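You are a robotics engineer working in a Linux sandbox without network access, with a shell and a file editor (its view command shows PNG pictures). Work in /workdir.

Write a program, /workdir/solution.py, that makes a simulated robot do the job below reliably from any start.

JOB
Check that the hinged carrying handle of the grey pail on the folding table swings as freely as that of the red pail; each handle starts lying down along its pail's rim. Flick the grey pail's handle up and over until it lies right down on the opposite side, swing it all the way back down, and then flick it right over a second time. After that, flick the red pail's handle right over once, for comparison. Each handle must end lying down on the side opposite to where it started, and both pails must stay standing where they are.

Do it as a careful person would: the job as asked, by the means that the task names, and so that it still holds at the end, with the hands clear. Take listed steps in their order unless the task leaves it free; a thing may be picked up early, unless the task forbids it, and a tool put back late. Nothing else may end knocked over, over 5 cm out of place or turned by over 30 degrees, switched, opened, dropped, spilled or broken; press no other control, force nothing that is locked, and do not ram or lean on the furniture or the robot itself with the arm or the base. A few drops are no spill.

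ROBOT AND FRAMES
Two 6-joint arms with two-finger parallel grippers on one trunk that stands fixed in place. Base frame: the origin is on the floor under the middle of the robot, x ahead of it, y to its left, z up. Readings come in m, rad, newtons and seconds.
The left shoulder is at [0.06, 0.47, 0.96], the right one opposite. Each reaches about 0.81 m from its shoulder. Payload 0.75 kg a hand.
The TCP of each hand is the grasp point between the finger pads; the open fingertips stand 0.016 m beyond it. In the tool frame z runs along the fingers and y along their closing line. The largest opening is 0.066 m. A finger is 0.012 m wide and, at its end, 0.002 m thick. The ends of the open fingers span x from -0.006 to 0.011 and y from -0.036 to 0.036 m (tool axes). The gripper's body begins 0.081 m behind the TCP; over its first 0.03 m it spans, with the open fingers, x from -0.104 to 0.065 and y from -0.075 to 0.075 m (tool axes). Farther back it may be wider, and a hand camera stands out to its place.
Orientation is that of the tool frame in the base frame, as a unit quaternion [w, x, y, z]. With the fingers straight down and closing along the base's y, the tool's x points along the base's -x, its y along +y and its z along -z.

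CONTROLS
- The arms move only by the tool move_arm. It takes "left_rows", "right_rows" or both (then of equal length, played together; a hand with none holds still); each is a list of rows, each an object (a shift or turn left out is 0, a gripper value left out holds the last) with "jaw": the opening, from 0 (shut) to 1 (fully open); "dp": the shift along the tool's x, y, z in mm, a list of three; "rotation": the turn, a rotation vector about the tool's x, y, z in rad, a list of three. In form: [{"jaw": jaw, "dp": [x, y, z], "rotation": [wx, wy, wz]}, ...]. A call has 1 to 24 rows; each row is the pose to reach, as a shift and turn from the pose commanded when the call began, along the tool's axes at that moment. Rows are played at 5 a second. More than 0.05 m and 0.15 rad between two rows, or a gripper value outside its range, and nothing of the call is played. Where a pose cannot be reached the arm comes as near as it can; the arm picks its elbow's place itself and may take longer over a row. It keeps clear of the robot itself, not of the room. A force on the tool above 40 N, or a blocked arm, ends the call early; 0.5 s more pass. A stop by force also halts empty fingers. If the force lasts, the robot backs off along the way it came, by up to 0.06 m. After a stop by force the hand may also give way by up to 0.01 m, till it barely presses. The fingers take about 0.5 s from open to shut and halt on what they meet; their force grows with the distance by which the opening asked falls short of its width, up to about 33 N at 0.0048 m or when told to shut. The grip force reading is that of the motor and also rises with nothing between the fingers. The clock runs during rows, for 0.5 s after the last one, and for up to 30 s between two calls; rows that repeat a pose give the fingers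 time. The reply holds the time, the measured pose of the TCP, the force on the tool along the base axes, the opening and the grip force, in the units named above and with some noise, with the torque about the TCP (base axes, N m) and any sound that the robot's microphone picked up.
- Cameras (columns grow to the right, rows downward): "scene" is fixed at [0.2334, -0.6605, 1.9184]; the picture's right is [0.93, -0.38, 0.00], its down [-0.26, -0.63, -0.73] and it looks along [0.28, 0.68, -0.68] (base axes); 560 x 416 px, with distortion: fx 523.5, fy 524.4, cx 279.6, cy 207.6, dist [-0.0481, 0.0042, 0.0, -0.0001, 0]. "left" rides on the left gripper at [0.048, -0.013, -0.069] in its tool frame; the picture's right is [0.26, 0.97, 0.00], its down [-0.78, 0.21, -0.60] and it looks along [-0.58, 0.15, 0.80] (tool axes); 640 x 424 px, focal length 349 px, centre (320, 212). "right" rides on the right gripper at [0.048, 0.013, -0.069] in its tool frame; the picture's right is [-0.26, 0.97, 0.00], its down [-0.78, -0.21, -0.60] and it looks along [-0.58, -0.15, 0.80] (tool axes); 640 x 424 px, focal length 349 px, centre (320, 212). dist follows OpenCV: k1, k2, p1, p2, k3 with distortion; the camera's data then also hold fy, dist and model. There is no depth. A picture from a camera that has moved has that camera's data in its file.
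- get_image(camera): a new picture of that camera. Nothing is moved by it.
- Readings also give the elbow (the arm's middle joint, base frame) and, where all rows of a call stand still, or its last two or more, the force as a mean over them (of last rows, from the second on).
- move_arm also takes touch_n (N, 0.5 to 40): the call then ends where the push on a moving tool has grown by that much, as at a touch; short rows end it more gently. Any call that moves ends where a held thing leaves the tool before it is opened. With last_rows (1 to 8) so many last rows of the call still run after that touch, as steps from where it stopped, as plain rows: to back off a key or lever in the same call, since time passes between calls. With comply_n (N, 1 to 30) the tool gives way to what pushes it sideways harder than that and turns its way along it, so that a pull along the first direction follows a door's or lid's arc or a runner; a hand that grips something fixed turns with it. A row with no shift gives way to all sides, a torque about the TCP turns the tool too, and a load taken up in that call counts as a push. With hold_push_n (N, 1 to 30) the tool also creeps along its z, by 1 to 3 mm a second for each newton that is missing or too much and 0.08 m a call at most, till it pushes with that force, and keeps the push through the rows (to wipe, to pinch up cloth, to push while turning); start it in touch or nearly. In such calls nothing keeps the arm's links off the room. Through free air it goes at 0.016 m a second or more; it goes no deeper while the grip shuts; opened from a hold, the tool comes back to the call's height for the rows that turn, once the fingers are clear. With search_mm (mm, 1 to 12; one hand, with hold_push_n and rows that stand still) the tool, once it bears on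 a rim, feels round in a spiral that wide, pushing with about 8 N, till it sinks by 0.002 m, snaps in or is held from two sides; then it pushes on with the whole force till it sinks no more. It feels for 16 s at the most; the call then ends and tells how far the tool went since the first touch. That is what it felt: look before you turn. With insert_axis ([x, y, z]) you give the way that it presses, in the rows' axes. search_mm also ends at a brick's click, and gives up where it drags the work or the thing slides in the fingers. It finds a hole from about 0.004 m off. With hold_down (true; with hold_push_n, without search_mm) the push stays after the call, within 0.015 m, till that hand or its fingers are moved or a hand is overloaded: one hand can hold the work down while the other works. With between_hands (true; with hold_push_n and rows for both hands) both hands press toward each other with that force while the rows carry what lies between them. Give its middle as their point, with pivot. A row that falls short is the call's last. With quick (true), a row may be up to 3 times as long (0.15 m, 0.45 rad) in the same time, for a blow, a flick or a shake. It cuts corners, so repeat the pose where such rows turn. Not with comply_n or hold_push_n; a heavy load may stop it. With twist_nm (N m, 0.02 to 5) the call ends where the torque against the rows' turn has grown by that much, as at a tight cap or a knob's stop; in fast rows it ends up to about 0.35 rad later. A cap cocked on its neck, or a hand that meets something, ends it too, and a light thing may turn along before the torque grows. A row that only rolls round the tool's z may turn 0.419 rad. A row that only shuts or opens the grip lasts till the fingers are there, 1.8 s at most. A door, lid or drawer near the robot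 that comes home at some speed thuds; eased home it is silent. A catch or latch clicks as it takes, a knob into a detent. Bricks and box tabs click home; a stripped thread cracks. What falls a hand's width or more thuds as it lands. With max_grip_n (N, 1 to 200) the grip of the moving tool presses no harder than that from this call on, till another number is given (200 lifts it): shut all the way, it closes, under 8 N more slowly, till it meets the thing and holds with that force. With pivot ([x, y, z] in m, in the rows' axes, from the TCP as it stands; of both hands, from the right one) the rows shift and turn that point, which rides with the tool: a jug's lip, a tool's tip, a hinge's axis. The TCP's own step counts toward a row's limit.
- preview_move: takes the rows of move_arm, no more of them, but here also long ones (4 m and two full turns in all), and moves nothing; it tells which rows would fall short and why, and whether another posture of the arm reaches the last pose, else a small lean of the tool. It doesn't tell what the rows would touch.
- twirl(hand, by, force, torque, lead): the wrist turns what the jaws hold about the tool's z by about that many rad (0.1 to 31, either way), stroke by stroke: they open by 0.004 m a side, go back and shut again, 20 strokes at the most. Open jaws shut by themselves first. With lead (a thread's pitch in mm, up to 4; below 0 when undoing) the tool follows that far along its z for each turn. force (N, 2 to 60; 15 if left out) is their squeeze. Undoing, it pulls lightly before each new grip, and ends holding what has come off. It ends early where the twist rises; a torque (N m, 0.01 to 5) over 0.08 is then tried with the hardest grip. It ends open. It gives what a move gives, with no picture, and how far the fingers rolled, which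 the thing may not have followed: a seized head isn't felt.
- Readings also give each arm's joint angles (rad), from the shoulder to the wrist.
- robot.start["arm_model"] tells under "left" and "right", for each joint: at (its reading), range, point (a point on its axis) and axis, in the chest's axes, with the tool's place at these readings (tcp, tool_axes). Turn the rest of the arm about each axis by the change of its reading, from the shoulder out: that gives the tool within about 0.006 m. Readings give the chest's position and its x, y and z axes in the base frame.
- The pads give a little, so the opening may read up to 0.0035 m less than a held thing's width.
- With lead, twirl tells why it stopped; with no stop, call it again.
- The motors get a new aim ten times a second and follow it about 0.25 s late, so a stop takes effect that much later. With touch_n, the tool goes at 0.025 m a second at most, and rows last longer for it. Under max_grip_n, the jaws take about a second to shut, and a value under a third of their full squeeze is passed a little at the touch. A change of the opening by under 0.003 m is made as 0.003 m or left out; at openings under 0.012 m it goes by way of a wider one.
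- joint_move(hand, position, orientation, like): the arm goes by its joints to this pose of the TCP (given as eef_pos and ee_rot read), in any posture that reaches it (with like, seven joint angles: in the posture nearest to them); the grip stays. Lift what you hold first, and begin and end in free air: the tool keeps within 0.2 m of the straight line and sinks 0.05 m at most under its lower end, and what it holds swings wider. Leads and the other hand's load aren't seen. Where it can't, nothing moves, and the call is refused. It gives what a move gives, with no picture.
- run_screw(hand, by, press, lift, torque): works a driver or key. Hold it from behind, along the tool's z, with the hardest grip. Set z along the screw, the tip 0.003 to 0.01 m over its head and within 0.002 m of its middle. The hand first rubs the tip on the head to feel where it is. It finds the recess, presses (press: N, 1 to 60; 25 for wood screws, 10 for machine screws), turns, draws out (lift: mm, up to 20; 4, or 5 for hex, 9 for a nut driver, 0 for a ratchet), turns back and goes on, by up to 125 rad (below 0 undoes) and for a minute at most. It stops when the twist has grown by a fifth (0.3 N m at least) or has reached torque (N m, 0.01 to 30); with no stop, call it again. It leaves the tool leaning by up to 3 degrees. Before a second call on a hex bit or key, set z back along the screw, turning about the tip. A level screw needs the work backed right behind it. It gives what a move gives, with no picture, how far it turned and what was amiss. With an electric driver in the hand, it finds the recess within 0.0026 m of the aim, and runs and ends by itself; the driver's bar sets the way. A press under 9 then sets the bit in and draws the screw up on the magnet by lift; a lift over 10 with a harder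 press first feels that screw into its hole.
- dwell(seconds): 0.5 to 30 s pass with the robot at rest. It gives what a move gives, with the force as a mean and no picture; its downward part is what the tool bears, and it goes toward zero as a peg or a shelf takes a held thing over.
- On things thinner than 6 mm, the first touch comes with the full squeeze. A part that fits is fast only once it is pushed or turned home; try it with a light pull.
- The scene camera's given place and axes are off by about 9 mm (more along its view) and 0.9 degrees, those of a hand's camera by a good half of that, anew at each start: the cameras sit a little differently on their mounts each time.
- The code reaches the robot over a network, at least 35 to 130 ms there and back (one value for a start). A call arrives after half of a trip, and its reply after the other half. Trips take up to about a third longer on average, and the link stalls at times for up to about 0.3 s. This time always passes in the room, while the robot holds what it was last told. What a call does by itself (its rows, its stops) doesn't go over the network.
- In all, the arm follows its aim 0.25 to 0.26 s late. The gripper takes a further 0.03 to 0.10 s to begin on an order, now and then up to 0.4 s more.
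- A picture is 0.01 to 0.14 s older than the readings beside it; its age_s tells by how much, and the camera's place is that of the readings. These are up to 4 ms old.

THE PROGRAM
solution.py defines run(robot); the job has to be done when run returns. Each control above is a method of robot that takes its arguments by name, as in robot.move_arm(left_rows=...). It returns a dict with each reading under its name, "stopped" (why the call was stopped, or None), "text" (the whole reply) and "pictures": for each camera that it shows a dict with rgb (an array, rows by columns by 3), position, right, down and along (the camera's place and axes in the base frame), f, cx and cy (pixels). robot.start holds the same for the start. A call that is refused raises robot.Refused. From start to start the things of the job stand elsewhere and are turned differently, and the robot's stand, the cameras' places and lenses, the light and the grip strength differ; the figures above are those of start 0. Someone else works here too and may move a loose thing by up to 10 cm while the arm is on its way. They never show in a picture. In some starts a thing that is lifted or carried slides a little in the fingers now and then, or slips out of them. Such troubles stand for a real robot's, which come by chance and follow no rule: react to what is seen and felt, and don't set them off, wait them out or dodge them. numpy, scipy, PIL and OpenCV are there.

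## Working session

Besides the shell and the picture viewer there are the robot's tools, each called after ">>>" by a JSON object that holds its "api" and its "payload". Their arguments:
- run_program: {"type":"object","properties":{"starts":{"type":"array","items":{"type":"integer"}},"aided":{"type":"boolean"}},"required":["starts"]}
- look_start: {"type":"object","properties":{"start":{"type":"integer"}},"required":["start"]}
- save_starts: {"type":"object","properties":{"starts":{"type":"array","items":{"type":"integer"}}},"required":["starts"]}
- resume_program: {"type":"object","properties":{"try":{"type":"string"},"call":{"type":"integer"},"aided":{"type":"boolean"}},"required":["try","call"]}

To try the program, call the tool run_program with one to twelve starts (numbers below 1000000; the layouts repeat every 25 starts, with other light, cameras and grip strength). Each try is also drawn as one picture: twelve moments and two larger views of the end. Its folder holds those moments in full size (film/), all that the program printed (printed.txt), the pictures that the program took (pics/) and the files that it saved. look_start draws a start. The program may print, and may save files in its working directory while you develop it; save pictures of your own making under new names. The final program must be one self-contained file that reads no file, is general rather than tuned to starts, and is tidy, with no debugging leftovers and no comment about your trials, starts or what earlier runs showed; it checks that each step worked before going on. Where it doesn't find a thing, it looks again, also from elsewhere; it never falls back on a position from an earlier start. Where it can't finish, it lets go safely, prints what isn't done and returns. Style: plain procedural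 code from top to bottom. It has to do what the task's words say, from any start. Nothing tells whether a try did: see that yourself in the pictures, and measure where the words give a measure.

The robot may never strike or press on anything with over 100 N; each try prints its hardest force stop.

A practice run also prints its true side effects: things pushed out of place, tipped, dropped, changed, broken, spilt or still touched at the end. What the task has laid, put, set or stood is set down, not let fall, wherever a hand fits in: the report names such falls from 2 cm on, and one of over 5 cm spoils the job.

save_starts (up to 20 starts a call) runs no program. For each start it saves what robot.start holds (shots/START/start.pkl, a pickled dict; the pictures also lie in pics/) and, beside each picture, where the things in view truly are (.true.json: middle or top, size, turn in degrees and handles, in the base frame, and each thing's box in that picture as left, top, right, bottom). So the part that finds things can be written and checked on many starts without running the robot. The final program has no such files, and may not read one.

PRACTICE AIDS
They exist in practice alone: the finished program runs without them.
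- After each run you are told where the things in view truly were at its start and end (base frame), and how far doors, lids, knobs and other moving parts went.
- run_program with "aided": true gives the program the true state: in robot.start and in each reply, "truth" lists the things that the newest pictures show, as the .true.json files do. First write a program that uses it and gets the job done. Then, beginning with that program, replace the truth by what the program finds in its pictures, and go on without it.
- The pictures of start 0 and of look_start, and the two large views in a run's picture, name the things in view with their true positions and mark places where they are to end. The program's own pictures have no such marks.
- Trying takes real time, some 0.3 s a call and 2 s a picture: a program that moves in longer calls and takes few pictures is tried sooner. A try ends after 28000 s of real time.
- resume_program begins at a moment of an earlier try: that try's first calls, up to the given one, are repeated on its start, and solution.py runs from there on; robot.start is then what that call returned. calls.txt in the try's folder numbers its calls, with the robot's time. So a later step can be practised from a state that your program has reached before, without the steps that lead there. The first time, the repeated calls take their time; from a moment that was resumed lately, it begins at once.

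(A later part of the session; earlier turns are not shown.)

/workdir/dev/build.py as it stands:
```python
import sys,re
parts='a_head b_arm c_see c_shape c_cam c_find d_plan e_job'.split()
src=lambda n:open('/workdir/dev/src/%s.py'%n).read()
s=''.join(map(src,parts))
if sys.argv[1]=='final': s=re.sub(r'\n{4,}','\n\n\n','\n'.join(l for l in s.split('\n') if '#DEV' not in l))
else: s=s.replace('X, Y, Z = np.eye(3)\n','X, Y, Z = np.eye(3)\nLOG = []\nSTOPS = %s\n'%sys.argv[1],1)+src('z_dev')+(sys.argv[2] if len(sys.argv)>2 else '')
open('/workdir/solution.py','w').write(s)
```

>>> {"api": "run_program", "payload": {"starts": [23,1,5,6,11,18], "aided": true}}

```text
start 23: the program ran to its end; ended at 564 s after 234 calls; force stops 0; side effects: none; picture: runs/038_start23/film.png
truly, at the start (base frame, m): well pail handle middle [0.632, 0.062, 1.094], turned to 93.0 degrees (shut 93.0, open -93.0); flush pail handle middle [0.628, -0.09, 1.094], turned to 93.0 degrees (shut 93.0, open -93.0); flush pail middle [0.596, -0.201, 1.0], turned 164.0 degrees; well pail middle [0.563, 0.155, 1.0], turned 37.0 degrees
truly, at the end (base frame, m): well pail handle middle [0.486, 0.22, 1.094], turned to -93.0 degrees (shut 93.0, open -93.0); flush pail handle middle [0.56, -0.307, 1.094], turned to -93.0 degrees (shut 93.0, open -93.0); flush pail middle [0.591, -0.196, 1.0], turned 164.0 degrees
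truly, parts that move: well pail handle turns from 93 (shut) to -93 (open) degrees: 93 at the start, -93 to 93 on the way, -93 at the end; flush pail handle turns from 93 (shut) to -93 (open) degrees: 93 at the start, -93 to 93 on the way, -93 at the end; soap bar drawer slides from 0 (shut) to 270 (open) mm: 0 at the start, 0 to 0 on the way, 0 at the end

start 1: the program ran to its end; ended at 500 s after 215 calls; force stops 0; side effects: none; picture: runs/038_start1/film.png
truly, at the start (base frame, m): well pail handle middle [0.626, 0.164, 1.094], turned to 93.0 degrees (shut 93.0, open -93.0); flush pail handle middle [0.664, -0.125, 1.094], turned to 93.0 degrees (shut 93.0, open -93.0); well pail middle [0.512, 0.146, 1.0], turned 99.0 degrees; flush pail middle [0.55, -0.143, 1.0], turned 99.0 degrees
truly, at the end (base frame, m): well pail handle middle [0.407, 0.149, 1.094], turned to -93.0 degrees (shut 93.0, open -93.0); flush pail handle middle [0.444, -0.174, 1.094], turned to -93.0 degrees (shut 93.0, open -93.0); well pail middle [0.521, 0.164, 1.0], turned 97.0 degrees; flush pail middle [0.559, -0.163, 1.0], turned 95.0 degrees
truly, parts that move: well pail handle turns from 93 (shut) to -93 (open) degrees: 93 at the start, -93 to 93 on the way, -93 at the end; flush pail handle turns from 93 (shut) to -93 (open) degrees: 93 at the start, -93 to 93 on the way, -93 at the end; moth block drawer slides from 0 (shut) to 270 (open) mm: 0 at the start, 0 to 0 on the way, 0 at the end; soap bar drawer slides from 0 (shut) to 270 (open) mm: 0 at the start, 0 to 0 on the way, 0 at the end

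start 5: the program ran to its end; ended at 504 s after 211 calls; force stops 0; side effects: none; picture: runs/038_start5/film.png
truly, at the start (base frame, m): well pail handle middle [0.629, 0.154, 1.094], turned to 93.0 degrees (shut 93.0, open -93.0); flush pail handle middle [0.665, -0.209, 1.094], turned to 93.0 degrees (shut 93.0, open -93.0); well pail middle [0.518, 0.188, 1.0], turned 73.0 degrees; flush pail middle [0.552, -0.184, 1.0], turned 78.0 degrees
truly, at the end (base frame, m): well pail handle middle [0.419, 0.237, 1.094], turned to -93.0 degrees (shut 93.0, open -93.0); flush pail handle middle [0.438, -0.158, 1.094], turned to -93.0 degrees (shut 93.0, open -93.0); well pail middle [0.533, 0.222, 1.0], turned 82.0 degrees; flush pail middle [0.551, -0.185, 1.0], turned 77.0 degrees
truly, parts that move: well pail handle turns from 93 (shut) to -93 (open) degrees: 93 at the start, -93 to 93 on the way, -93 at the end; flush pail handle turns from 93 (shut) to -93 (open) degrees: 93 at the start, -93 to 93 on the way, -93 at the end; soap bar drawer slides from 0 (shut) to 270 (open) mm: 0 at the start, 0 to 0 on the way, 0 at the end

start 6: the program ran to its end; ended at 599 s after 228 calls; force stops 0; side effects: none; picture: runs/038_start6/film.png
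truly, at the start (base frame, m): well pail handle middle [0.686, 0.119, 1.094], turned to 93.0 degrees (shut 93.0, open -93.0); flush pail handle middle [0.647, -0.198, 1.094], turned to 93.0 degrees (shut 93.0, open -93.0); flush pail middle [0.532, -0.187, 1.0], turned 85.0 degrees
truly, at the end (base frame, m): well pail handle middle [0.484, 0.202, 1.094], turned to -93.0 degrees (shut 93.0, open -93.0); flush pail handle middle [0.415, -0.175, 1.094], turned to -93.0 degrees (shut 93.0, open -93.0); flush pail middle [0.529, -0.189, 1.0], turned 83.0 degrees
truly, parts that move: well pail handle turns from 93 (shut) to -93 (open) degrees: 93 at the start, -93 to 93 on the way, -93 at the end; flush pail handle turns from 93 (shut) to -93 (open) degrees: 93 at the start, -93 to 93 on the way, -93 at the end

start 11: the program ran to its end; ended at 683 s after 264 calls; force stops 0; side effects: none; picture: runs/038_start11/film.png
truly, at the start (base frame, m): well pail handle middle [0.518, -0.002, 1.094], turned to 93.0 degrees (shut 93.0, open -93.0); flush pail handle middle [0.57, -0.224, 1.094], turned to 93.0 degrees (shut 93.0, open -93.0); flush pail middle [0.458, -0.196, 1.0], turned 76.0 degrees; well pail middle [0.5, 0.112, 1.0], turned 9.0 degrees
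truly, at the end (base frame, m): well pail handle middle [0.459, 0.209, 1.094], turned to -93.0 degrees (shut 93.0, open -93.0); flush pail handle middle [0.35, -0.173, 1.094], turned to -93.0 degrees (shut 93.0, open -93.0); flush pail middle [0.462, -0.202, 1.0], turned 76.0 degrees; well pail middle [0.478, 0.095, 1.0], turned 10.0 degrees
truly, parts that move: well pail handle turns from 93 (shut) to -93 (open) degrees: 93 at the start, -93 to 93 on the way, -93 at the end; flush pail handle turns from 93 (shut) to -93 (open) degrees: 93 at the start, -93 to 93 on the way, -93 at the end

start 18: the program ran to its end; ended at 441 s after 195 calls; force stops 0; side effects: none; picture: runs/038_start18/film.png
truly, at the start (base frame, m): well pail handle middle [0.681, 0.208, 1.094], turned to 93.0 degrees (shut 93.0, open -93.0); flush pail handle middle [0.638, -0.133, 1.094], turned to 93.0 degrees (shut 93.0, open -93.0); well pail middle [0.566, 0.197, 1.0], turned 96.0 degrees; flush pail middle [0.523, -0.124, 1.0], turned 86.0 degrees
truly, at the end (base frame, m): well pail handle middle [0.455, 0.201, 1.094], turned to -93.0 degrees (shut 93.0, open -93.0); flush pail handle middle [0.406, -0.113, 1.094], turned to -93.0 degrees (shut 93.0, open -93.0); well pail middle [0.568, 0.222, 1.0], turned 100.0 degrees; flush pail middle [0.521, -0.127, 1.0], turned 83.0 degrees
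truly, parts that move: well pail handle turns from 93 (shut) to -93 (open) degrees: 93 at the start, -93 to 93 on the way, -93 at the end; flush pail handle turns from 93 (shut) to -93 (open) degrees: 93 at the start, -93 to 93 on the way, -93 at the end; moth block drawer slides from 0 (shut) to 270 (open) mm: 0 at the start, 0 to 0 on the way, 0 at the end
```

```bash
cd /workdir/dev; cp final_1.py ../solution.py; python sm.py 038 | sed 's/[0-9\/-]\{12,\} [0-9\/-]\{12,\} [0-9\/-]\{9,\}//' | awk '/reach in/{r=$4; next} /^  #/{print "in" r, $0; next} {print}' | cut -c1-150
```

```text
== 038_start1 4 done
in4.5   #2 grey 1 l 1-11  d52 | s0.22 r117.4 s0.21/r117.9 h11.0 ->a-3 true -3 d7mm +0
in2.5   #8 grey 1 l 1-11  d52 | s0.24 r118.7 s0.28/r119.1 h21.0 ->a183 true 183 d1mm +0
in-6.5   #14 grey -1 l 1-11  d52 | s0.19 r130.0 s0.25/r127.6 h0.000 ->a183 true 183 d0mm +0
in-4.5   #20 grey -1 l 1-11  d52 | s0.19 r127.5 s0.25/r126.3 h0.000 ->a183 true 183 d0mm +0
in-2.5   #26 grey -1 l 1-11  d52 | s0.21 r124.4 s0.23/r123.3 h21.0 ->a183 true 183 d2mm -1
in-1.500   #32 grey -1 l 1-11  d52 | s0.20 r125.3 s0.22/r123.2 h23.0 ->a-3 true -3 d4mm -2
in6.0   #38 grey 1 l 1-11  d53 | s0.23 r116.8 s0.23/r116.8 h10.0 ->a-3 true -3 d7mm +0
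in4.0   #44 grey 1 l 1-11  d53 | s0.22 r119.8 s0.28/r119.0 h22.0 ->a183 true 183 d3mm +1
in4.5   #53 red 1 r -111  d59 | s0.26 r117.4 s0.28/r118.7 h10.0 ->a-3 true -3 d10mm -2
in2.5   #59 red 1 r -111  d59 | s0.24 r120.7 s0.27/r119.3 h10.0 ->a-3 true -3 d10mm -1
in0.500   #65 red 1 r -111  d59 | s0.28 r122.7 s0.22/r121.1 h22.0 ->a183 true 183 d3mm +0
  total {'grey': '20mm -2', 'red': '22mm -3'} pics 70
== 038_start11 4 done
    ! track 0.112 0.566 1.964 0.006
in4.5   #3 grey 1 r -1-11  d57 | s0.11 r194.1 ->a-3 true -3 d0mm +0
in4.5   #5 grey 1 r -1-11  d56 | s0.11 r117.6 s0.16/r116.9 h9.0 ->a-3 true -3 d3mm +0
in2.5   #11 grey 1 r -1-11  d57 | s0.15 r119.5 s0.19/r118.6 h11.0 ->a-3 true -3 d5mm +0
in0.500   #17 grey 1 r -1-11  d58 | s0.15 r121.1 s0.20/r119.9 h19.0 ->a183 true 183 d5mm -3
in-6.5   #24 grey -1 l -111  d51 | s0.16 r128.6 s0.22/r128.1 h0.000 ->a183 true 183 d0mm +0
in-4.5   #30 grey -1 l -111  d51 | s0.15 r126.1 s0.22/r125.2 h0.000 ->a183 true 183 d0mm +0
in-2.5   #36 grey -1 l -111  d51 | s0.16 r124.5 s0.18/r125.6 h0.000 ->a183 true 183 d2mm +0
in-0.500   #42 grey -1 l -111  d51 | s0.15 r122.2 s0.15/r122.3 h22.0 ->a-3 true -3 d3mm +1
in6.0   #48 grey 1 l -1-11  d55 | s0.24 r116.5 s0.23/r116.1 h10.0 ->a-3 true -3 d5mm +0
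in4.0   #54 grey 1 l -1-11  d55 | s0.24 r118.2 s0.23/r117.8 h10.0 ->a-3 true -3 d7mm +0
in2.0   #60 grey 1 l -1-11  d54 | s0.23 r119.3 s0.20/r118.6 h17.0 ->a183 true 183 d5mm +3
in4.5   #67 red 1 r -111  d51 | s0.23 r117.5 s0.22/r115.3 h11.0 ->a-3 true -3 d5mm +0
in2.5   #73 red 1 r -111  d51 | s0.23 r119.0 s0.23/r119.8 h12.0 ->a-3 true -3 d1mm +0
in0.500   #79 red 1 r -111  d51 | s0.22 r121.5 s0.24/r121.4 h21.0 ->a183 true 183 d1mm +0
  total {'grey': '28mm +1', 'red': '7mm +0'} pics 84
== 038_start18 4 done
in4.5   #2 grey 1 l 1-11  d55 | s0.27 r117.7 s0.26/r118.6 h10.0 ->a-3 true -3 d9mm +0
in2.5   #8 grey 1 l 1-11  d55 | s0.28 r119.6 s0.20/r120.4 h22.0 ->a183 true 183 d4mm +3
in-6.5   #14 grey -1 l 1-11  d52 | s0.20 r129.1 s0.27/r128.3 h0.000 ->a183 true 183 d0mm +0
in-4.5   #20 grey -1 l 1-11  d52 | s0.21 r127.1 s0.27/r126.7 h0.000 ->a183 true 183 d1mm +0
in-2.5   #26 grey -1 l 1-11  d52 | s0.21 r123.4 s0.23/r123.3 h21.0 ->a183 true 183 d3mm -2
in-1.500   #32 grey -1 l 1-11  d52 | s0.21 r123.8 s0.24/r121.2 h22.0 ->a-3 true -3 d2mm -1
in6.0   #38 grey 1 l 1-11  d55 | s0.27 r115.6 s0.26/r116.8 h9.0 ->a-3 true -3 d5mm +0
in4.0   #44 grey 1 l 1-11  d55 | s0.28 r118.9 s0.25/r119.8 h13.0 ->a-3 true -3 d5mm +3
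in2.0   #50 grey 1 l 1-11  d54 | s0.26 r119.5 s0.25/r119.4 h24.0 ->a183 true 183 d3mm +1
in4.5   #59 red 1 r -111  d54 | s0.25 r117.5 s0.21/r119.7 h24.0 ->a183 true 183 d4mm -1
  total {'grey': '25mm +4', 'red': '4mm -1'} pics 64
== 038_start23 4 done
in4.5   #3 grey 1 r -1-11  d57 | s0.16 r117.9 s0.21/r116.1 h10.0 ->a-3 true -3 d7mm +0
in2.5   #9 grey 1 r -1-11  d56 | s0.17 r120.4 s0.22/r120.2 h10.0 ->a-3 true -3 d7mm -1
in0.500   #15 grey 1 r -1-11  d56 | s0.17 r123.1 s0.22/r121.4 h21.0 ->a183 true 183 d2mm +0
in-6.5   #21 grey -1 r -1-11  d56 | s0.23 r130.3 s0.21/r128.6 h0.000 ->a183 true 183 d0mm +0
in-4.5   #27 grey -1 r -1-11  d56 | s0.24 r129.0 s0.20/r125.8 h0.000 ->a183 true 183 d0mm +0
in-2.5   #33 grey -1 r -1-11  d56 | s0.24 r124.6 s0.25/r124.3 h22.0 ->a-3 true -3 d1mm +0
in6.0   #39 grey 1 r -1-11  d57 | s0.16 r116.1 s0.24/r116.7 h8.0 ->a-3 true -3 d4mm +0
in4.0   #45 grey 1 r -1-11  d56 | s0.17 r118.6 s0.22/r118.7 h10.0 ->a-3 true -3 d6mm +1
in2.0   #51 grey 1 r -1-11  d57 | s0.17 r120.3 s0.22/r121.1 h10.0 ->a-3 true -3 d6mm -3
in0.000   #57 grey 1 r -1-11  d56 | s0.15 r122.9 s0.20/r123.2 h21.0 ->a183 true 183 d2mm +0
in4.5   #64 red 1 r 1-11  d54 | s0.20 r117.6 s0.24/r118.4 h10.0 ->a-3 true -3 d7mm +0
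in2.5   #70 red 1 r 1-11  d53 | s0.21 r119.2 s0.20/r121.4 h21.0 ->a183 true 183 d0mm +0
  total {'grey': '35mm -3', 'red': '7mm +0'} pics 75
== 038_start5 4 done
in4.5   #2 grey 1 l 1-11  d59 | s0.18 r117.9 s0.16/r116.5 h10.0 ->a-3 true -3 d8mm +2
in2.5   #9 grey 1 l 1-11  d59 | s0.19 r120.1 s0.19/r120.1 h10.0 ->a-3 true -3 d11mm +2
in0.500   #16 grey 1 l 1-11  d59 | s0.16 r122.2 s0.18/r121.1 h22.0 ->a183 true 183 d2mm +0
in-6.5   #22 grey -1 l 1-11  d52 | s0.15 r128.8 s0.20/r129.0 h0.000 ->a183 true 183 d0mm +0
in-4.5   #28 grey -1 l 1-11  d52 | s0.15 r127.7 s0.20/r127.7 h0.000 ->a183 true 183 d1mm -1
in-2.5   #34 grey -1 l 1-11  d52 | s0.14 r124.5 s0.18/r124.1 h22.0 ->a-3 true -3 d2mm +0
in6.0   #40 grey 1 l 1-11  d59 | s0.19 r116.3 s0.19/r117.7 h9.0 ->a-3 true -3 d6mm +2
in4.0   #46 grey 1 l 1-11  d59 | s0.19 r118.5 s0.18/r118.7 h9.0 ->a-3 true -3 d7mm +1
in2.0   #52 grey 1 l 1-11  d59 | s0.17 r120.0 s0.17/r121.1 h21.0 ->a183 true 183 d6mm +4
    ! track 0.197 0.803 9.1 0.010
in4.5   #61 red 1 r -111  d53 | s0.18 r117.8 ->a-3 true -3 d0mm +0
in4.5   #66 red 1 r -111  d53 | s0.22 r117.9 s0.23/r119.5 h18.0 ->a183 true 183 d1mm -1
  total {'grey': '37mm +10', 'red': '1mm -1'} pics 71
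== 038_start6 4 done
in4.5   #2 grey 1 l 1-11  d78 | s0.28 r118.2 s0.22/r120.1 h8.0 ->a-3 true -3 d7mm +0
in2.5   #8 grey 1 l 1-11  d83 | s0.30 r120.9 s0.26/r119.2 h9.0 ->a-3 true -3 d7mm +0
in0.500   #14 grey 1 l 1-11  d85 | s0.29 r121.3 s0.26/r120.9 h22.0 ->a183 true 183 d2mm +2
in-6.5   #20 grey -1 l 1-11  d67 | s0.18 r127.4 s0.25/r128.2 h0.000 ->a183 true 183 d0mm +0
in-4.5   #26 grey -1 l 1-11  d66 | s0.17 r126.3 s0.24/r125.9 h0.000 ->a183 true 183 d0mm +0
in-2.5   #32 grey -1 l 1-11  d67 | s0.18 r124.9 s0.22/r123.9 h22.0 ->a183 true 183 d5mm -3
in-1.500   #40 grey -1 r -1-11  d58 | s0.19 r124.8 s0.20/r122.2 h22.0 ->a-3 true -3 d3mm +2
in6.0   #47 grey 1 l 1-11  d87 | s0.28 r116.5 s0.20/r117.1 h10.0 ->a-3 true -3 d6mm +3
in4.0   #53 grey 1 l 1-11  d80 | s0.28 r117.5 s0.25/r119.7 h8.0 ->a-3 true -3 d7mm +0
in2.0   #59 grey 1 l 1-11  d83 | s0.30 r122.0 s0.27/r120.8 h22.0 ->a183 true 183 d4mm +1
in4.5   #68 red 1 r -111  d53 | s0.28 r118.0 s0.23/r119.9 h17.0 ->a183 true 183 d4mm -2
  total {'grey': '31mm +5', 'red': '4mm -2'} pics 73
```

```bash
cd /workdir/dev; python build.py final; cp ../solution.py final_2.py; cd ..; md5sum solution.py; awk 'length>120' solution.py; grep -n 'DEV\|note(\|report(\|LOG\|open(\|pickle\|truth' solution.py; python -m pyflakes solution.py 2>&1 | head; python -c "import ast;ast.parse(open('solution.py').read())"; diff dev/final_1.py solution.py; rm -rf runs/03[78]_*/pics runs/03[78]_*/film
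```

```text
06702c11d7a7bb3bbf0920a09f542fa6  solution.py
python3.13: No module named pyflakes
939,946c939,956
< def wire_height(robot, world, arm, pail, side, way, planned):
<     """How high the wire has come beside the lip, seen with the finger under it."""
<     image, view = take_image(robot, arm), camera_view(arm, pail['pose'])
<     spread = expected_spread(world, arm, pail) + loose_spread(view, 0.003, 0.02, 0.01)
<     angles = np.linspace(LYING, planned + wire_angle(way, 0.004), 30)
<     fits = [fit_view(image, lambda eye: pail_edges(eye, from_side(side, angle)), view, spread) for angle in angles]
<     best = np.argmax([fit['total'] for fit in fits])
<     return WIRE_RADIUS * np.sin(way['table'][0, 0]) * np.sin(angles[best])
---
> def wire_height(robot, world, arm, pail, side, way):
>     """How high the raised finger holds the wire beside the lip; zero if it has missed the wire.
> 
>     The wire stays lower than the finger has gone where the finger is caught under the lip and tilts the pail.
>     """
>     image, (eye, axes) = take_image(robot, arm), camera_view(arm, pail['pose'])
>     spread = expected_spread(world, arm, pail) + loose_spread((eye, axes), 0.0015, 0.008, 0.01)
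>     corner = np.array([inner_corner(side, way), -way['finger'] * FINGER_FACE, FINGER_END])
>     wire = eye + axes @ arm['mount'][1].T @ (corner - arm['mount'][0]) + 0.002 * Z
>     heel = -wall_radius(FOOT_HEIGHT) * unit(wire * [1, 1, 0])
>     heights, odds = np.r_[0, np.arange(0.008, wire[2] + 0.003, 0.001)], []
>     for height in heights:
>         angle, heave = (wire_angle(way, height), max(wire[2] - height, 0)) if height else (LYING, 0)
>         tilt = about(np.cross(unit(heel), Z), heave / np.linalg.norm(wire - heel))
>         fit = fit_view(image, lambda place: pail_edges(place, from_side(side, angle)),
>                        (heel + tilt @ (eye - heel), tilt @ axes), spread)
>         odds.append(fit['total'] - 0.3 * fit['surprise'])
>     return heights[np.argmax(odds)]
973c983
<         height = wire_height(robot, world, arm, pail, side, way, beside_lip)
---
>         height = wire_height(robot, world, arm, pail, side, way)
975,976c985,986
<             stuck_on_lip = height > 0.001
<             pail['reach in'] += -0.0015 if stuck_on_lip else 0.0015
---
>             stuck_on_lip = height > 0
>             pail['reach in'] += -0.002 if stuck_on_lip else 0.002
```

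>>> {"api": "run_program", "payload": {"starts": [175,176,177,178,179,180,181,182,183,184,185,186]}}

```text
start 175: the program ran to its end; ended at 252 s after 94 calls; force stops 0; side effects: none; picture: runs/039_start175/film.png
truly, at the start (base frame, m): well pail handle middle [0.577, 0.174, 1.094], turned to 93.0 degrees (shut 93.0, open -93.0); flush pail handle middle [0.666, -0.26, 1.094], turned to 93.0 degrees (shut 93.0, open -93.0); flush pail middle [0.55, -0.26, 1.0], turned 90.0 degrees; soap bar drawer middle [0.485, -0.362, 0.776], slid to 0.0 (shut 0.0, open 0.27)
truly, at the end (base frame, m): well pail handle middle [0.452, -0.022, 1.094], turned to -93.0 degrees (shut 93.0, open -93.0); flush pail handle middle [0.434, -0.261, 1.094], turned to -93.0 degrees (shut 93.0, open -93.0); flush pail middle [0.55, -0.261, 1.0], turned 90.0 degrees; soap bar drawer middle [0.485, -0.362, 0.776], slid to 0.0 (shut 0.0, open 0.27)
truly, parts that move: well pail handle turns from 93 (shut) to -93 (open) degrees: 93 at the start, -93 to 93 on the way, -93 at the end; flush pail handle turns from 93 (shut) to -93 (open) degrees: 93 at the start, -93 to 93 on the way, -93 at the end; soap bar drawer slides from 0 (shut) to 270 (open) mm: 0 at the start, 0 to 0 on the way, 0 at the end
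Done: flick the grey pail's handle over
Done: swing the grey pail's handle back
Done: flick the grey pail's handle over a second time
Done: flick the red pail's handle over

start 176: the program ran to its end; ended at 247 s after 95 calls; force stops 0; side effects: none; picture: runs/039_start176/film.png
truly, at the start (base frame, m): well pail handle middle [0.626, 0.164, 1.094], turned to 93.0 degrees (shut 93.0, open -93.0); flush pail handle middle [0.664, -0.125, 1.094], turned to 93.0 degrees (shut 93.0, open -93.0); well pail middle [0.512, 0.146, 1.0], turned 99.0 degrees; flush pail middle [0.55, -0.143, 1.0], turned 99.0 degrees
truly, at the end (base frame, m): well pail handle middle [0.398, 0.138, 1.094], turned to -93.0 degrees (shut 93.0, open -93.0); flush pail handle middle [0.438, -0.164, 1.094], turned to -93.0 degrees (shut 93.0, open -93.0); well pail middle [0.513, 0.152, 1.0], turned 97.0 degrees; flush pail middle [0.552, -0.144, 1.0], turned 100.0 degrees
truly, parts that move: well pail handle turns from 93 (shut) to -93 (open) degrees: 93 at the start, -93 to 93 on the way, -93 at the end; flush pail handle turns from 93 (shut) to -93 (open) degrees: 93 at the start, -93 to 93 on the way, -93 at the end; moth block drawer slides from 0 (shut) to 270 (open) mm: 0 at the start, 0 to 0 on the way, 0 at the end; soap bar drawer slides from 0 (shut) to 270 (open) mm: 0 at the start, 0 to 0 on the way, 0 at the end
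Done: flick the grey pail's handle over
Done: swing the grey pail's handle back
Done: flick the grey pail's handle over a second time
Done: flick the red pail's handle over

start 177: the program ran to its end; ended at 332 s after 110 calls; force stops 0; side effects: none; picture: runs/039_start177/film.png
truly, at the start (base frame, m): well pail handle middle [0.572, 0.023, 1.094], turned to 93.0 degrees (shut 93.0, open -93.0); flush pail handle middle [0.592, -0.129, 1.094], turned to 93.0 degrees (shut 93.0, open -93.0); flush pail middle [0.541, -0.233, 1.0], turned 154.0 degrees; well pail middle [0.515, 0.123, 1.0], turned 30.0 degrees
truly, at the end (base frame, m): well pail handle middle [0.452, 0.218, 1.094], turned to -93.0 degrees (shut 93.0, open -93.0); flush pail handle middle [0.49, -0.338, 1.094], turned to -93.0 degrees (shut 93.0, open -93.0); flush pail middle [0.539, -0.233, 1.0], turned 155.0 degrees; well pail middle [0.51, 0.118, 1.0], turned 30.0 degrees
truly, parts that move: well pail handle turns from 93 (shut) to -93 (open) degrees: 93 at the start, -93 to 93 on the way, -93 at the end; flush pail handle turns from 93 (shut) to -93 (open) degrees: 93 at the start, -93 to 93 on the way, -93 at the end
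Done: flick the grey pail's handle over
Done: swing the grey pail's handle back
Done: flick the grey pail's handle over a second time
Done: flick the red pail's handle over

start 178: the program ran to its end; ended at 264 s after 101 calls; force stops 0; side effects: none; picture: runs/039_start178/film.png
truly, at the start (base frame, m): well pail handle middle [0.672, 0.149, 1.094], turned to 93.0 degrees (shut 93.0, open -93.0); flush pail handle middle [0.685, -0.14, 1.094], turned to 93.0 degrees (shut 93.0, open -93.0); flush pail middle [0.576, -0.178, 1.0], turned 109.0 degrees
truly, at the end (base frame, m): well pail handle middle [0.442, 0.138, 1.094], turned to -93.0 degrees (shut 93.0, open -93.0); flush pail handle middle [0.464, -0.215, 1.094], turned to -93.0 degrees (shut 93.0, open -93.0); flush pail middle [0.575, -0.182, 1.0], turned 107.0 degrees; well pail middle [0.557, 0.145, 1.0], turned 94.0 degrees
truly, parts that move: well pail handle turns from 93 (shut) to -93 (open) degrees: 93 at the start, -93 to 93 on the way, -93 at the end; flush pail handle turns from 93 (shut) to -93 (open) degrees: 93 at the start, -93 to 93 on the way, -93 at the end
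Done: flick the grey pail's handle over
Done: swing the grey pail's handle back
Done: flick the grey pail's handle over a second time
Done: flick the red pail's handle over

start 179: the program ran to its end; ended at 266 s after 97 calls; force stops 0; side effects: none; picture: runs/039_start179/film.png
truly, at the start (base frame, m): well pail handle middle [0.577, 0.321, 1.094], turned to 93.0 degrees (shut 93.0, open -93.0); flush pail handle middle [0.605, -0.206, 1.094], turned to 93.0 degrees (shut 93.0, open -93.0); well pail middle [0.562, 0.206, 1.0], turned 172.0 degrees
truly, at the end (base frame, m): well pail handle middle [0.544, 0.092, 1.094], turned to -93.0 degrees (shut 93.0, open -93.0); flush pail handle middle [0.459, -0.025, 1.094], turned to -93.0 degrees (shut 93.0, open -93.0); well pail middle [0.556, 0.207, 1.0], turned 174.0 degrees
truly, parts that move: well pail handle turns from 93 (shut) to -93 (open) degrees: 93 at the start, -93 to 93 on the way, -93 at the end; flush pail handle turns from 93 (shut) to -93 (open) degrees: 93 at the start, -93 to 93 on the way, -93 at the end; moth block drawer slides from 0 (shut) to 270 (open) mm: 0 at the start, 0 to 0 on the way, 0 at the end; soap bar drawer slides from 0 (shut) to 270 (open) mm: 0 at the start, 0 to 0 on the way, 0 at the end
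Done: flick the grey pail's handle over
Done: swing the grey pail's handle back
Done: flick the grey pail's handle over a second time
Done: flick the red pail's handle over

start 180: the program ran to its end; ended at 256 s after 95 calls; force stops 0; side effects: none; picture: runs/039_start180/film.png
truly, at the start (base frame, m): well pail handle middle [0.629, 0.154, 1.094], turned to 93.0 degrees (shut 93.0, open -93.0); flush pail handle middle [0.665, -0.209, 1.094], turned to 93.0 degrees (shut 93.0, open -93.0); well pail middle [0.518, 0.188, 1.0], turned 73.0 degrees; flush pail middle [0.552, -0.184, 1.0], turned 78.0 degrees
truly, at the end (base frame, m): well pail handle middle [0.408, 0.226, 1.094], turned to -93.0 degrees (shut 93.0, open -93.0); flush pail handle middle [0.439, -0.16, 1.094], turned to -93.0 degrees (shut 93.0, open -93.0); well pail middle [0.519, 0.193, 1.0], turned 74.0 degrees; flush pail middle [0.552, -0.185, 1.0], turned 77.0 degrees
truly, parts that move: well pail handle turns from 93 (shut) to -93 (open) degrees: 93 at the start, -93 to 93 on the way, -93 at the end; flush pail handle turns from 93 (shut) to -93 (open) degrees: 93 at the start, -93 to 93 on the way, -93 at the end; soap bar drawer slides from 0 (shut) to 270 (open) mm: 0 at the start, 0 to 0 on the way, 0 at the end
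Done: flick the grey pail's handle over
Done: swing the grey pail's handle back
Done: flick the grey pail's handle over a second time
Done: flick the red pail's handle over

start 181: the program ran to its end; ended at 268 s after 98 calls; force stops 0; side effects: none; picture: runs/039_start181/film.png
truly, at the start (base frame, m): well pail handle middle [0.686, 0.119, 1.094], turned to 93.0 degrees (shut 93.0, open -93.0); flush pail handle middle [0.647, -0.198, 1.094], turned to 93.0 degrees (shut 93.0, open -93.0); flush pail middle [0.532, -0.187, 1.0], turned 85.0 degrees
truly, at the end (base frame, m): well pail handle middle [0.465, 0.19, 1.094], turned to -93.0 degrees (shut 93.0, open -93.0); flush pail handle middle [0.417, -0.177, 1.094], turned to -93.0 degrees (shut 93.0, open -93.0); flush pail middle [0.532, -0.188, 1.0], turned 85.0 degrees; well pail middle [0.576, 0.16, 1.0], turned 75.0 degrees
truly, parts that move: well pail handle turns from 93 (shut) to -93 (open) degrees: 93 at the start, -93 to 93 on the way, -93 at the end; flush pail handle turns from 93 (shut) to -93 (open) degrees: 93 at the start, -93 to 93 on the way, -93 at the end; soap bar drawer slides from 0 (shut) to 270 (open) mm: 0 at the start, 0 to 0 on the way, 0 at the end
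Done: flick the grey pail's handle over
Done: swing the grey pail's handle back
Done: flick the grey pail's handle over a second time
Done: flick the red pail's handle over

start 182: the program ran to its end; ended at 236 s after 92 calls; force stops 0; side effects: none; picture: runs/039_start182/film.png
truly, at the start (base frame, m): well pail handle middle [0.651, 0.252, 1.094], turned to 93.0 degrees (shut 93.0, open -93.0); flush pail handle middle [0.575, -0.032, 1.094], turned to 93.0 degrees (shut 93.0, open -93.0); well pail middle [0.552, 0.192, 1.0], turned 121.0 degrees; flush pail middle [0.545, -0.144, 1.0], turned 165.0 degrees
truly, at the end (base frame, m): well pail handle middle [0.452, 0.142, 1.094], turned to -93.0 degrees (shut 93.0, open -93.0); flush pail handle middle [0.514, -0.255, 1.094], turned to -93.0 degrees (shut 93.0, open -93.0); well pail middle [0.554, 0.198, 1.0], turned 119.0 degrees; flush pail middle [0.544, -0.144, 1.0], turned 165.0 degrees
truly, parts that move: well pail handle turns from 93 (shut) to -93 (open) degrees: 93 at the start, -93 to 93 on the way, -93 at the end; flush pail handle turns from 93 (shut) to -93 (open) degrees: 93 at the start, -93 to 93 on the way, -93 at the end; moth block drawer slides from 0 (shut) to 270 (open) mm: 0 at the start, 0 to 0 on the way, 0 at the end; soap bar drawer slides from 0 (shut) to 270 (open) mm: 0 at the start, 0 to 0 on the way, 0 at the end
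Done: flick the grey pail's handle over
Done: swing the grey pail's handle back
Done: flick the grey pail's handle over a second time
Done: flick the red pail's handle over

start 183: the program ran to its end; ended at 233 s after 93 calls; force stops 0; side effects: none; picture: runs/039_start183/film.png
truly, at the start (base frame, m): well pail handle middle [0.686, 0.195, 1.094], turned to 93.0 degrees (shut 93.0, open -93.0); flush pail handle middle [0.683, -0.162, 1.094], turned to 93.0 degrees (shut 93.0, open -93.0); well pail middle [0.571, 0.182, 1.0], turned 96.0 degrees; flush pail middle [0.568, -0.172, 1.0], turned 95.0 degrees
truly, at the end (base frame, m): well pail handle middle [0.455, 0.173, 1.094], turned to -93.0 degrees (shut 93.0, open -93.0); flush pail handle middle [0.454, -0.183, 1.094], turned to -93.0 degrees (shut 93.0, open -93.0); well pail middle [0.57, 0.186, 1.0], turned 96.0 degrees; flush pail middle [0.569, -0.174, 1.0], turned 94.0 degrees
truly, parts that move: well pail handle turns from 93 (shut) to -93 (open) degrees: 93 at the start, -93 to 93 on the way, -93 at the end; flush pail handle turns from 93 (shut) to -93 (open) degrees: 93 at the start, -93 to 93 on the way, -93 at the end; soap bar drawer slides from 0 (shut) to 270 (open) mm: 0 at the start, 0 to 0 on the way, 0 at the end
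Done: flick the grey pail's handle over
Done: swing the grey pail's handle back
Done: flick the grey pail's handle over a second time
Done: flick the red pail's handle over

start 184: the program ran to its end; ended at 244 s after 93 calls; force stops 0; side effects: none; picture: runs/039_start184/film.png
truly, at the start (base frame, m): well pail handle middle [0.649, 0.102, 1.094], turned to 93.0 degrees (shut 93.0, open -93.0); flush pail handle middle [0.632, -0.166, 1.094], turned to 93.0 degrees (shut 93.0, open -93.0); flush pail middle [0.517, -0.18, 1.0], turned 97.0 degrees; well pail middle [0.535, 0.124, 1.0], turned 79.0 degrees
truly, at the end (base frame, m): well pail handle middle [0.42, 0.149, 1.094], turned to -93.0 degrees (shut 93.0, open -93.0); flush pail handle middle [0.403, -0.196, 1.094], turned to -93.0 degrees (shut 93.0, open -93.0); flush pail middle [0.518, -0.181, 1.0], turned 97.0 degrees; well pail middle [0.534, 0.131, 1.0], turned 81.0 degrees
truly, parts that move: well pail handle turns from 93 (shut) to -93 (open) degrees: 93 at the start, -93 to 93 on the way, -93 at the end; flush pail handle turns from 93 (shut) to -93 (open) degrees: 93 at the start, -93 to 93 on the way, -93 at the end; moth block drawer slides from 0 (shut) to 270 (open) mm: 0 at the start, 0 to 0 on the way, 0 at the end; soap bar drawer slides from 0 (shut) to 270 (open) mm: 0 at the start, 0 to 0 on the way, 0 at the end
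Done: flick the grey pail's handle over
Done: swing the grey pail's handle back
Done: flick the grey pail's handle over a second time
Done: flick the red pail's handle over

start 185: the program ran to its end; ended at 368 s after 132 calls; force stops 0; side effects: none; picture: runs/039_start185/film.png
truly, at the start (base frame, m): well pail handle middle [0.526, 0.065, 1.094], turned to 93.0 degrees (shut 93.0, open -93.0); flush pail middle [0.484, -0.218, 1.0], turned 103.0 degrees; well pail middle [0.508, 0.179, 1.0], turned 9.0 degrees
truly, at the end (base frame, m): well pail handle middle [0.48, 0.291, 1.094], turned to -93.0 degrees (shut 93.0, open -93.0); flush pail handle middle [0.373, -0.245, 1.094], turned to -93.0 degrees (shut 93.0, open -93.0); flush pail middle [0.485, -0.219, 1.0], turned 103.0 degrees; well pail middle [0.5, 0.177, 1.0], turned 10.0 degrees
truly, parts that move: well pail handle turns from 93 (shut) to -93 (open) degrees: 93 at the start, -93 to 93 on the way, -93 at the end; flush pail handle turns from 93 (shut) to -93 (open) degrees: 93 at the start, -93 to 93 on the way, -93 at the end; moth block drawer slides from 0 (shut) to 270 (open) mm: 0 at the start, 0 to 0 on the way, 0 at the end; soap bar drawer slides from 0 (shut) to 270 (open) mm: 0 at the start, 0 to 0 on the way, 0 at the end
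Done: flick the grey pail's handle over
Done: swing the grey pail's handle back
Done: flick the grey pail's handle over a second time
Done: flick the red pail's handle over

start 186: the program ran to its end; ended at 354 s after 115 calls; force stops 0; side effects: none; picture: runs/039_start186/film.png
truly, at the start (base frame, m): well pail handle middle [0.518, -0.002, 1.094], turned to 93.0 degrees (shut 93.0, open -93.0); flush pail handle middle [0.57, -0.224, 1.094], turned to 93.0 degrees (shut 93.0, open -93.0); flush pail middle [0.458, -0.196, 1.0], turned 76.0 degrees; well pail middle [0.5, 0.112, 1.0], turned 9.0 degrees
truly, at the end (base frame, m): well pail handle middle [0.476, 0.226, 1.094], turned to -93.0 degrees (shut 93.0, open -93.0); flush pail handle middle [0.346, -0.17, 1.094], turned to -93.0 degrees (shut 93.0, open -93.0); flush pail middle [0.459, -0.198, 1.0], turned 76.0 degrees; well pail middle [0.494, 0.112, 1.0], turned 9.0 degrees
truly, parts that move: well pail handle turns from 93 (shut) to -93 (open) degrees: 93 at the start, -93 to 93 on the way, -93 at the end; flush pail handle turns from 93 (shut) to -93 (open) degrees: 93 at the start, -93 to 93 on the way, -93 at the end; moth block drawer slides from 0 (shut) to 270 (open) mm: 0 at the start, 0 to 0 on the way, 0 at the end
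Done: flick the grey pail's handle over
Done: swing the grey pail's handle back
Done: flick the grey pail's handle over a second time
Done: flick the red pail's handle over
```

>>> {"api": "run_program", "payload": {"starts": [187,188,189,190,191,192,193]}}

```text
start 187: the program ran to its end; ended at 249 s after 95 calls; force stops 0; side effects: none; picture: runs/040_start187/film.png
truly, at the start (base frame, m): well pail handle middle [0.539, 0.075, 1.094], turned to 93.0 degrees (shut 93.0, open -93.0); flush pail handle middle [0.587, -0.214, 1.094], turned to 93.0 degrees (shut 93.0, open -93.0); flush pail middle [0.482, -0.263, 1.0], turned 115.0 degrees; well pail middle [0.426, 0.102, 1.0], turned 77.0 degrees
truly, at the end (base frame, m): well pail handle middle [0.314, 0.132, 1.094], turned to -93.0 degrees (shut 93.0, open -93.0); flush pail handle middle [0.38, -0.314, 1.094], turned to -93.0 degrees (shut 93.0, open -93.0); flush pail middle [0.484, -0.264, 1.0], turned 116.0 degrees; well pail middle [0.426, 0.105, 1.0], turned 76.0 degrees
truly, parts that move: well pail handle turns from 93 (shut) to -93 (open) degrees: 93 at the start, -93 to 93 on the way, -93 at the end; flush pail handle turns from 93 (shut) to -93 (open) degrees: 93 at the start, -93 to 93 on the way, -93 at the end; soap bar drawer slides from 0 (shut) to 270 (open) mm: 0 at the start, 0 to 0 on the way, 0 at the end
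Done: flick the grey pail's handle over
Done: swing the grey pail's handle back
Done: flick the grey pail's handle over a second time
Done: flick the red pail's handle over

start 188: the program ran to its end; ended at 336 s after 114 calls; force stops 0; side effects: none; picture: runs/040_start188/film.png
truly, at the start (base frame, m): well pail handle middle [0.655, 0.226, 1.094], turned to 93.0 degrees (shut 93.0, open -93.0); flush pail handle middle [0.665, -0.084, 1.094], turned to 93.0 degrees (shut 93.0, open -93.0); well pail middle [0.54, 0.212, 1.0], turned 97.0 degrees
truly, at the end (base frame, m): well pail handle middle [0.425, 0.205, 1.094], turned to -93.0 degrees (shut 93.0, open -93.0); flush pail handle middle [0.466, -0.207, 1.094], turned to -93.0 degrees (shut 93.0, open -93.0); well pail middle [0.54, 0.217, 1.0], turned 96.0 degrees; flush pail middle [0.564, -0.145, 1.0], turned 122.0 degrees
truly, parts that move: well pail handle turns from 93 (shut) to -93 (open) degrees: 93 at the start, -93 to 93 on the way, -93 at the end; flush pail handle turns from 93 (shut) to -93 (open) degrees: 93 at the start, -93 to 93 on the way, -93 at the end
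Done: flick the grey pail's handle over
Done: swing the grey pail's handle back
Done: flick the grey pail's handle over a second time
Done: flick the red pail's handle over

start 189: the program ran to its end; ended at 247 s after 95 calls; force stops 0; side effects: none; picture: runs/040_start189/film.png
truly, at the start (base frame, m): well pail handle middle [0.574, 0.08, 1.094], turned to 93.0 degrees (shut 93.0, open -93.0); flush pail handle middle [0.596, -0.117, 1.094], turned to 93.0 degrees (shut 93.0, open -93.0); well pail middle [0.531, 0.187, 1.0], turned 22.0 degrees; flush pail middle [0.486, -0.154, 1.0], turned 109.0 degrees
truly, at the end (base frame, m): well pail handle middle [0.481, 0.29, 1.094], turned to -93.0 degrees (shut 93.0, open -93.0); flush pail handle middle [0.377, -0.192, 1.094], turned to -93.0 degrees (shut 93.0, open -93.0); well pail middle [0.526, 0.183, 1.0], turned 23.0 degrees; flush pail middle [0.486, -0.156, 1.0], turned 108.0 degrees
truly, parts that move: well pail handle turns from 93 (shut) to -93 (open) degrees: 93 at the start, -93 to 93 on the way, -93 at the end; flush pail handle turns from 93 (shut) to -93 (open) degrees: 93 at the start, -93 to 93 on the way, -93 at the end; soap bar drawer slides from 0 (shut) to 270 (open) mm: 0 at the start, 0 to 0 on the way, 0 at the end
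Done: flick the grey pail's handle over
Done: swing the grey pail's handle back
Done: flick the grey pail's handle over a second time
Done: flick the red pail's handle over

start 190: the program ran to its end; ended at 220 s after 91 calls; force stops 0; side effects: none; picture: runs/040_start190/film.png
truly, at the start (base frame, m): well pail handle middle [0.623, 0.216, 1.094], turned to 93.0 degrees (shut 93.0, open -93.0); flush pail handle middle [0.599, -0.149, 1.094], turned to 93.0 degrees (shut 93.0, open -93.0); well pail middle [0.508, 0.23, 1.0], turned 83.0 degrees
truly, at the end (base frame, m): well pail handle middle [0.393, 0.246, 1.094], turned to -93.0 degrees (shut 93.0, open -93.0); flush pail handle middle [0.397, -0.035, 1.094], turned to -93.0 degrees (shut 93.0, open -93.0); well pail middle [0.508, 0.233, 1.0], turned 83.0 degrees
truly, parts that move: well pail handle turns from 93 (shut) to -93 (open) degrees: 93 at the start, -93 to 93 on the way, -93 at the end; flush pail handle turns from 93 (shut) to -93 (open) degrees: 93 at the start, -93 to 93 on the way, -93 at the end
Done: flick the grey pail's handle over
Done: swing the grey pail's handle back
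Done: flick the grey pail's handle over a second time
Done: flick the red pail's handle over

start 191: the program ran to its end; ended at 238 s after 96 calls; force stops 0; side effects: none; picture: runs/040_start191/film.png
truly, at the start (base frame, m): well pail handle middle [0.663, 0.169, 1.094], turned to 93.0 degrees (shut 93.0, open -93.0); flush pail handle middle [0.7, -0.181, 1.094], turned to 93.0 degrees (shut 93.0, open -93.0); well pail middle [0.548, 0.159, 1.0], turned 95.0 degrees; flush pail middle [0.585, -0.168, 1.0], turned 84.0 degrees
truly, at the end (base frame, m): well pail handle middle [0.433, 0.157, 1.094], turned to -93.0 degrees (shut 93.0, open -93.0); flush pail handle middle [0.471, -0.157, 1.094], turned to -93.0 degrees (shut 93.0, open -93.0); well pail middle [0.548, 0.165, 1.0], turned 94.0 degrees; flush pail middle [0.585, -0.17, 1.0], turned 84.0 degrees
truly, parts that move: well pail handle turns from 93 (shut) to -93 (open) degrees: 93 at the start, -93 to 93 on the way, -93 at the end; flush pail handle turns from 93 (shut) to -93 (open) degrees: 93 at the start, -93 to 93 on the way, -93 at the end
Done: flick the grey pail's handle over
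Done: swing the grey pail's handle back
Done: flick the grey pail's handle over a second time
Done: flick the red pail's handle over

start 192: the program ran to its end; ended at 218 s after 91 calls; force stops 0; side effects: none; picture: runs/040_start192/film.png
truly, at the start (base frame, m): well pail handle middle [0.664, 0.194, 1.094], turned to 93.0 degrees (shut 93.0, open -93.0); flush pail handle middle [0.595, -0.261, 1.094], turned to 93.0 degrees (shut 93.0, open -93.0); flush pail middle [0.495, -0.203, 1.0], turned 60.0 degrees; well pail middle [0.556, 0.153, 1.0], turned 111.0 degrees
truly, at the end (base frame, m): well pail handle middle [0.447, 0.12, 1.094], turned to -93.0 degrees (shut 93.0, open -93.0); flush pail handle middle [0.395, -0.144, 1.094], turned to -93.0 degrees (shut 93.0, open -93.0); flush pail middle [0.494, -0.204, 1.0], turned 59.0 degrees; well pail middle [0.555, 0.159, 1.0], turned 110.0 degrees
truly, parts that move: well pail handle turns from 93 (shut) to -93 (open) degrees: 93 at the start, -93 to 93 on the way, -93 at the end; flush pail handle turns from 93 (shut) to -93 (open) degrees: 93 at the start, -93 to 93 on the way, -93 at the end; soap bar drawer slides from 0 (shut) to 270 (open) mm: 0 at the start, 0 to 0 on the way, 0 at the end
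Done: flick the grey pail's handle over
Done: swing the grey pail's handle back
Done: flick the grey pail's handle over a second time
Done: flick the red pail's handle over

start 193: the program ran to its end; ended at 236 s after 95 calls; force stops 0; side effects: none; picture: runs/040_start193/film.png
truly, at the start (base frame, m): well pail handle middle [0.681, 0.208, 1.094], turned to 93.0 degrees (shut 93.0, open -93.0); flush pail handle middle [0.638, -0.133, 1.094], turned to 93.0 degrees (shut 93.0, open -93.0); well pail middle [0.566, 0.197, 1.0], turned 96.0 degrees; flush pail middle [0.523, -0.124, 1.0], turned 86.0 degrees
truly, at the end (base frame, m): well pail handle middle [0.449, 0.189, 1.094], turned to -93.0 degrees (shut 93.0, open -93.0); flush pail handle middle [0.408, -0.116, 1.094], turned to -93.0 degrees (shut 93.0, open -93.0); well pail middle [0.564, 0.201, 1.0], turned 96.0 degrees; flush pail middle [0.523, -0.125, 1.0], turned 85.0 degrees
truly, parts that move: well pail handle turns from 93 (shut) to -93 (open) degrees: 93 at the start, -93 to 93 on the way, -93 at the end; flush pail handle turns from 93 (shut) to -93 (open) degrees: 93 at the start, -93 to 93 on the way, -93 at the end; moth block drawer slides from 0 (shut) to 270 (open) mm: 0 at the start, 0 to 0 on the way, 0 at the end
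Done: flick the grey pail's handle over
Done: swing the grey pail's handle back
Done: flick the grey pail's handle over a second time
Done: flick the red pail's handle over
```

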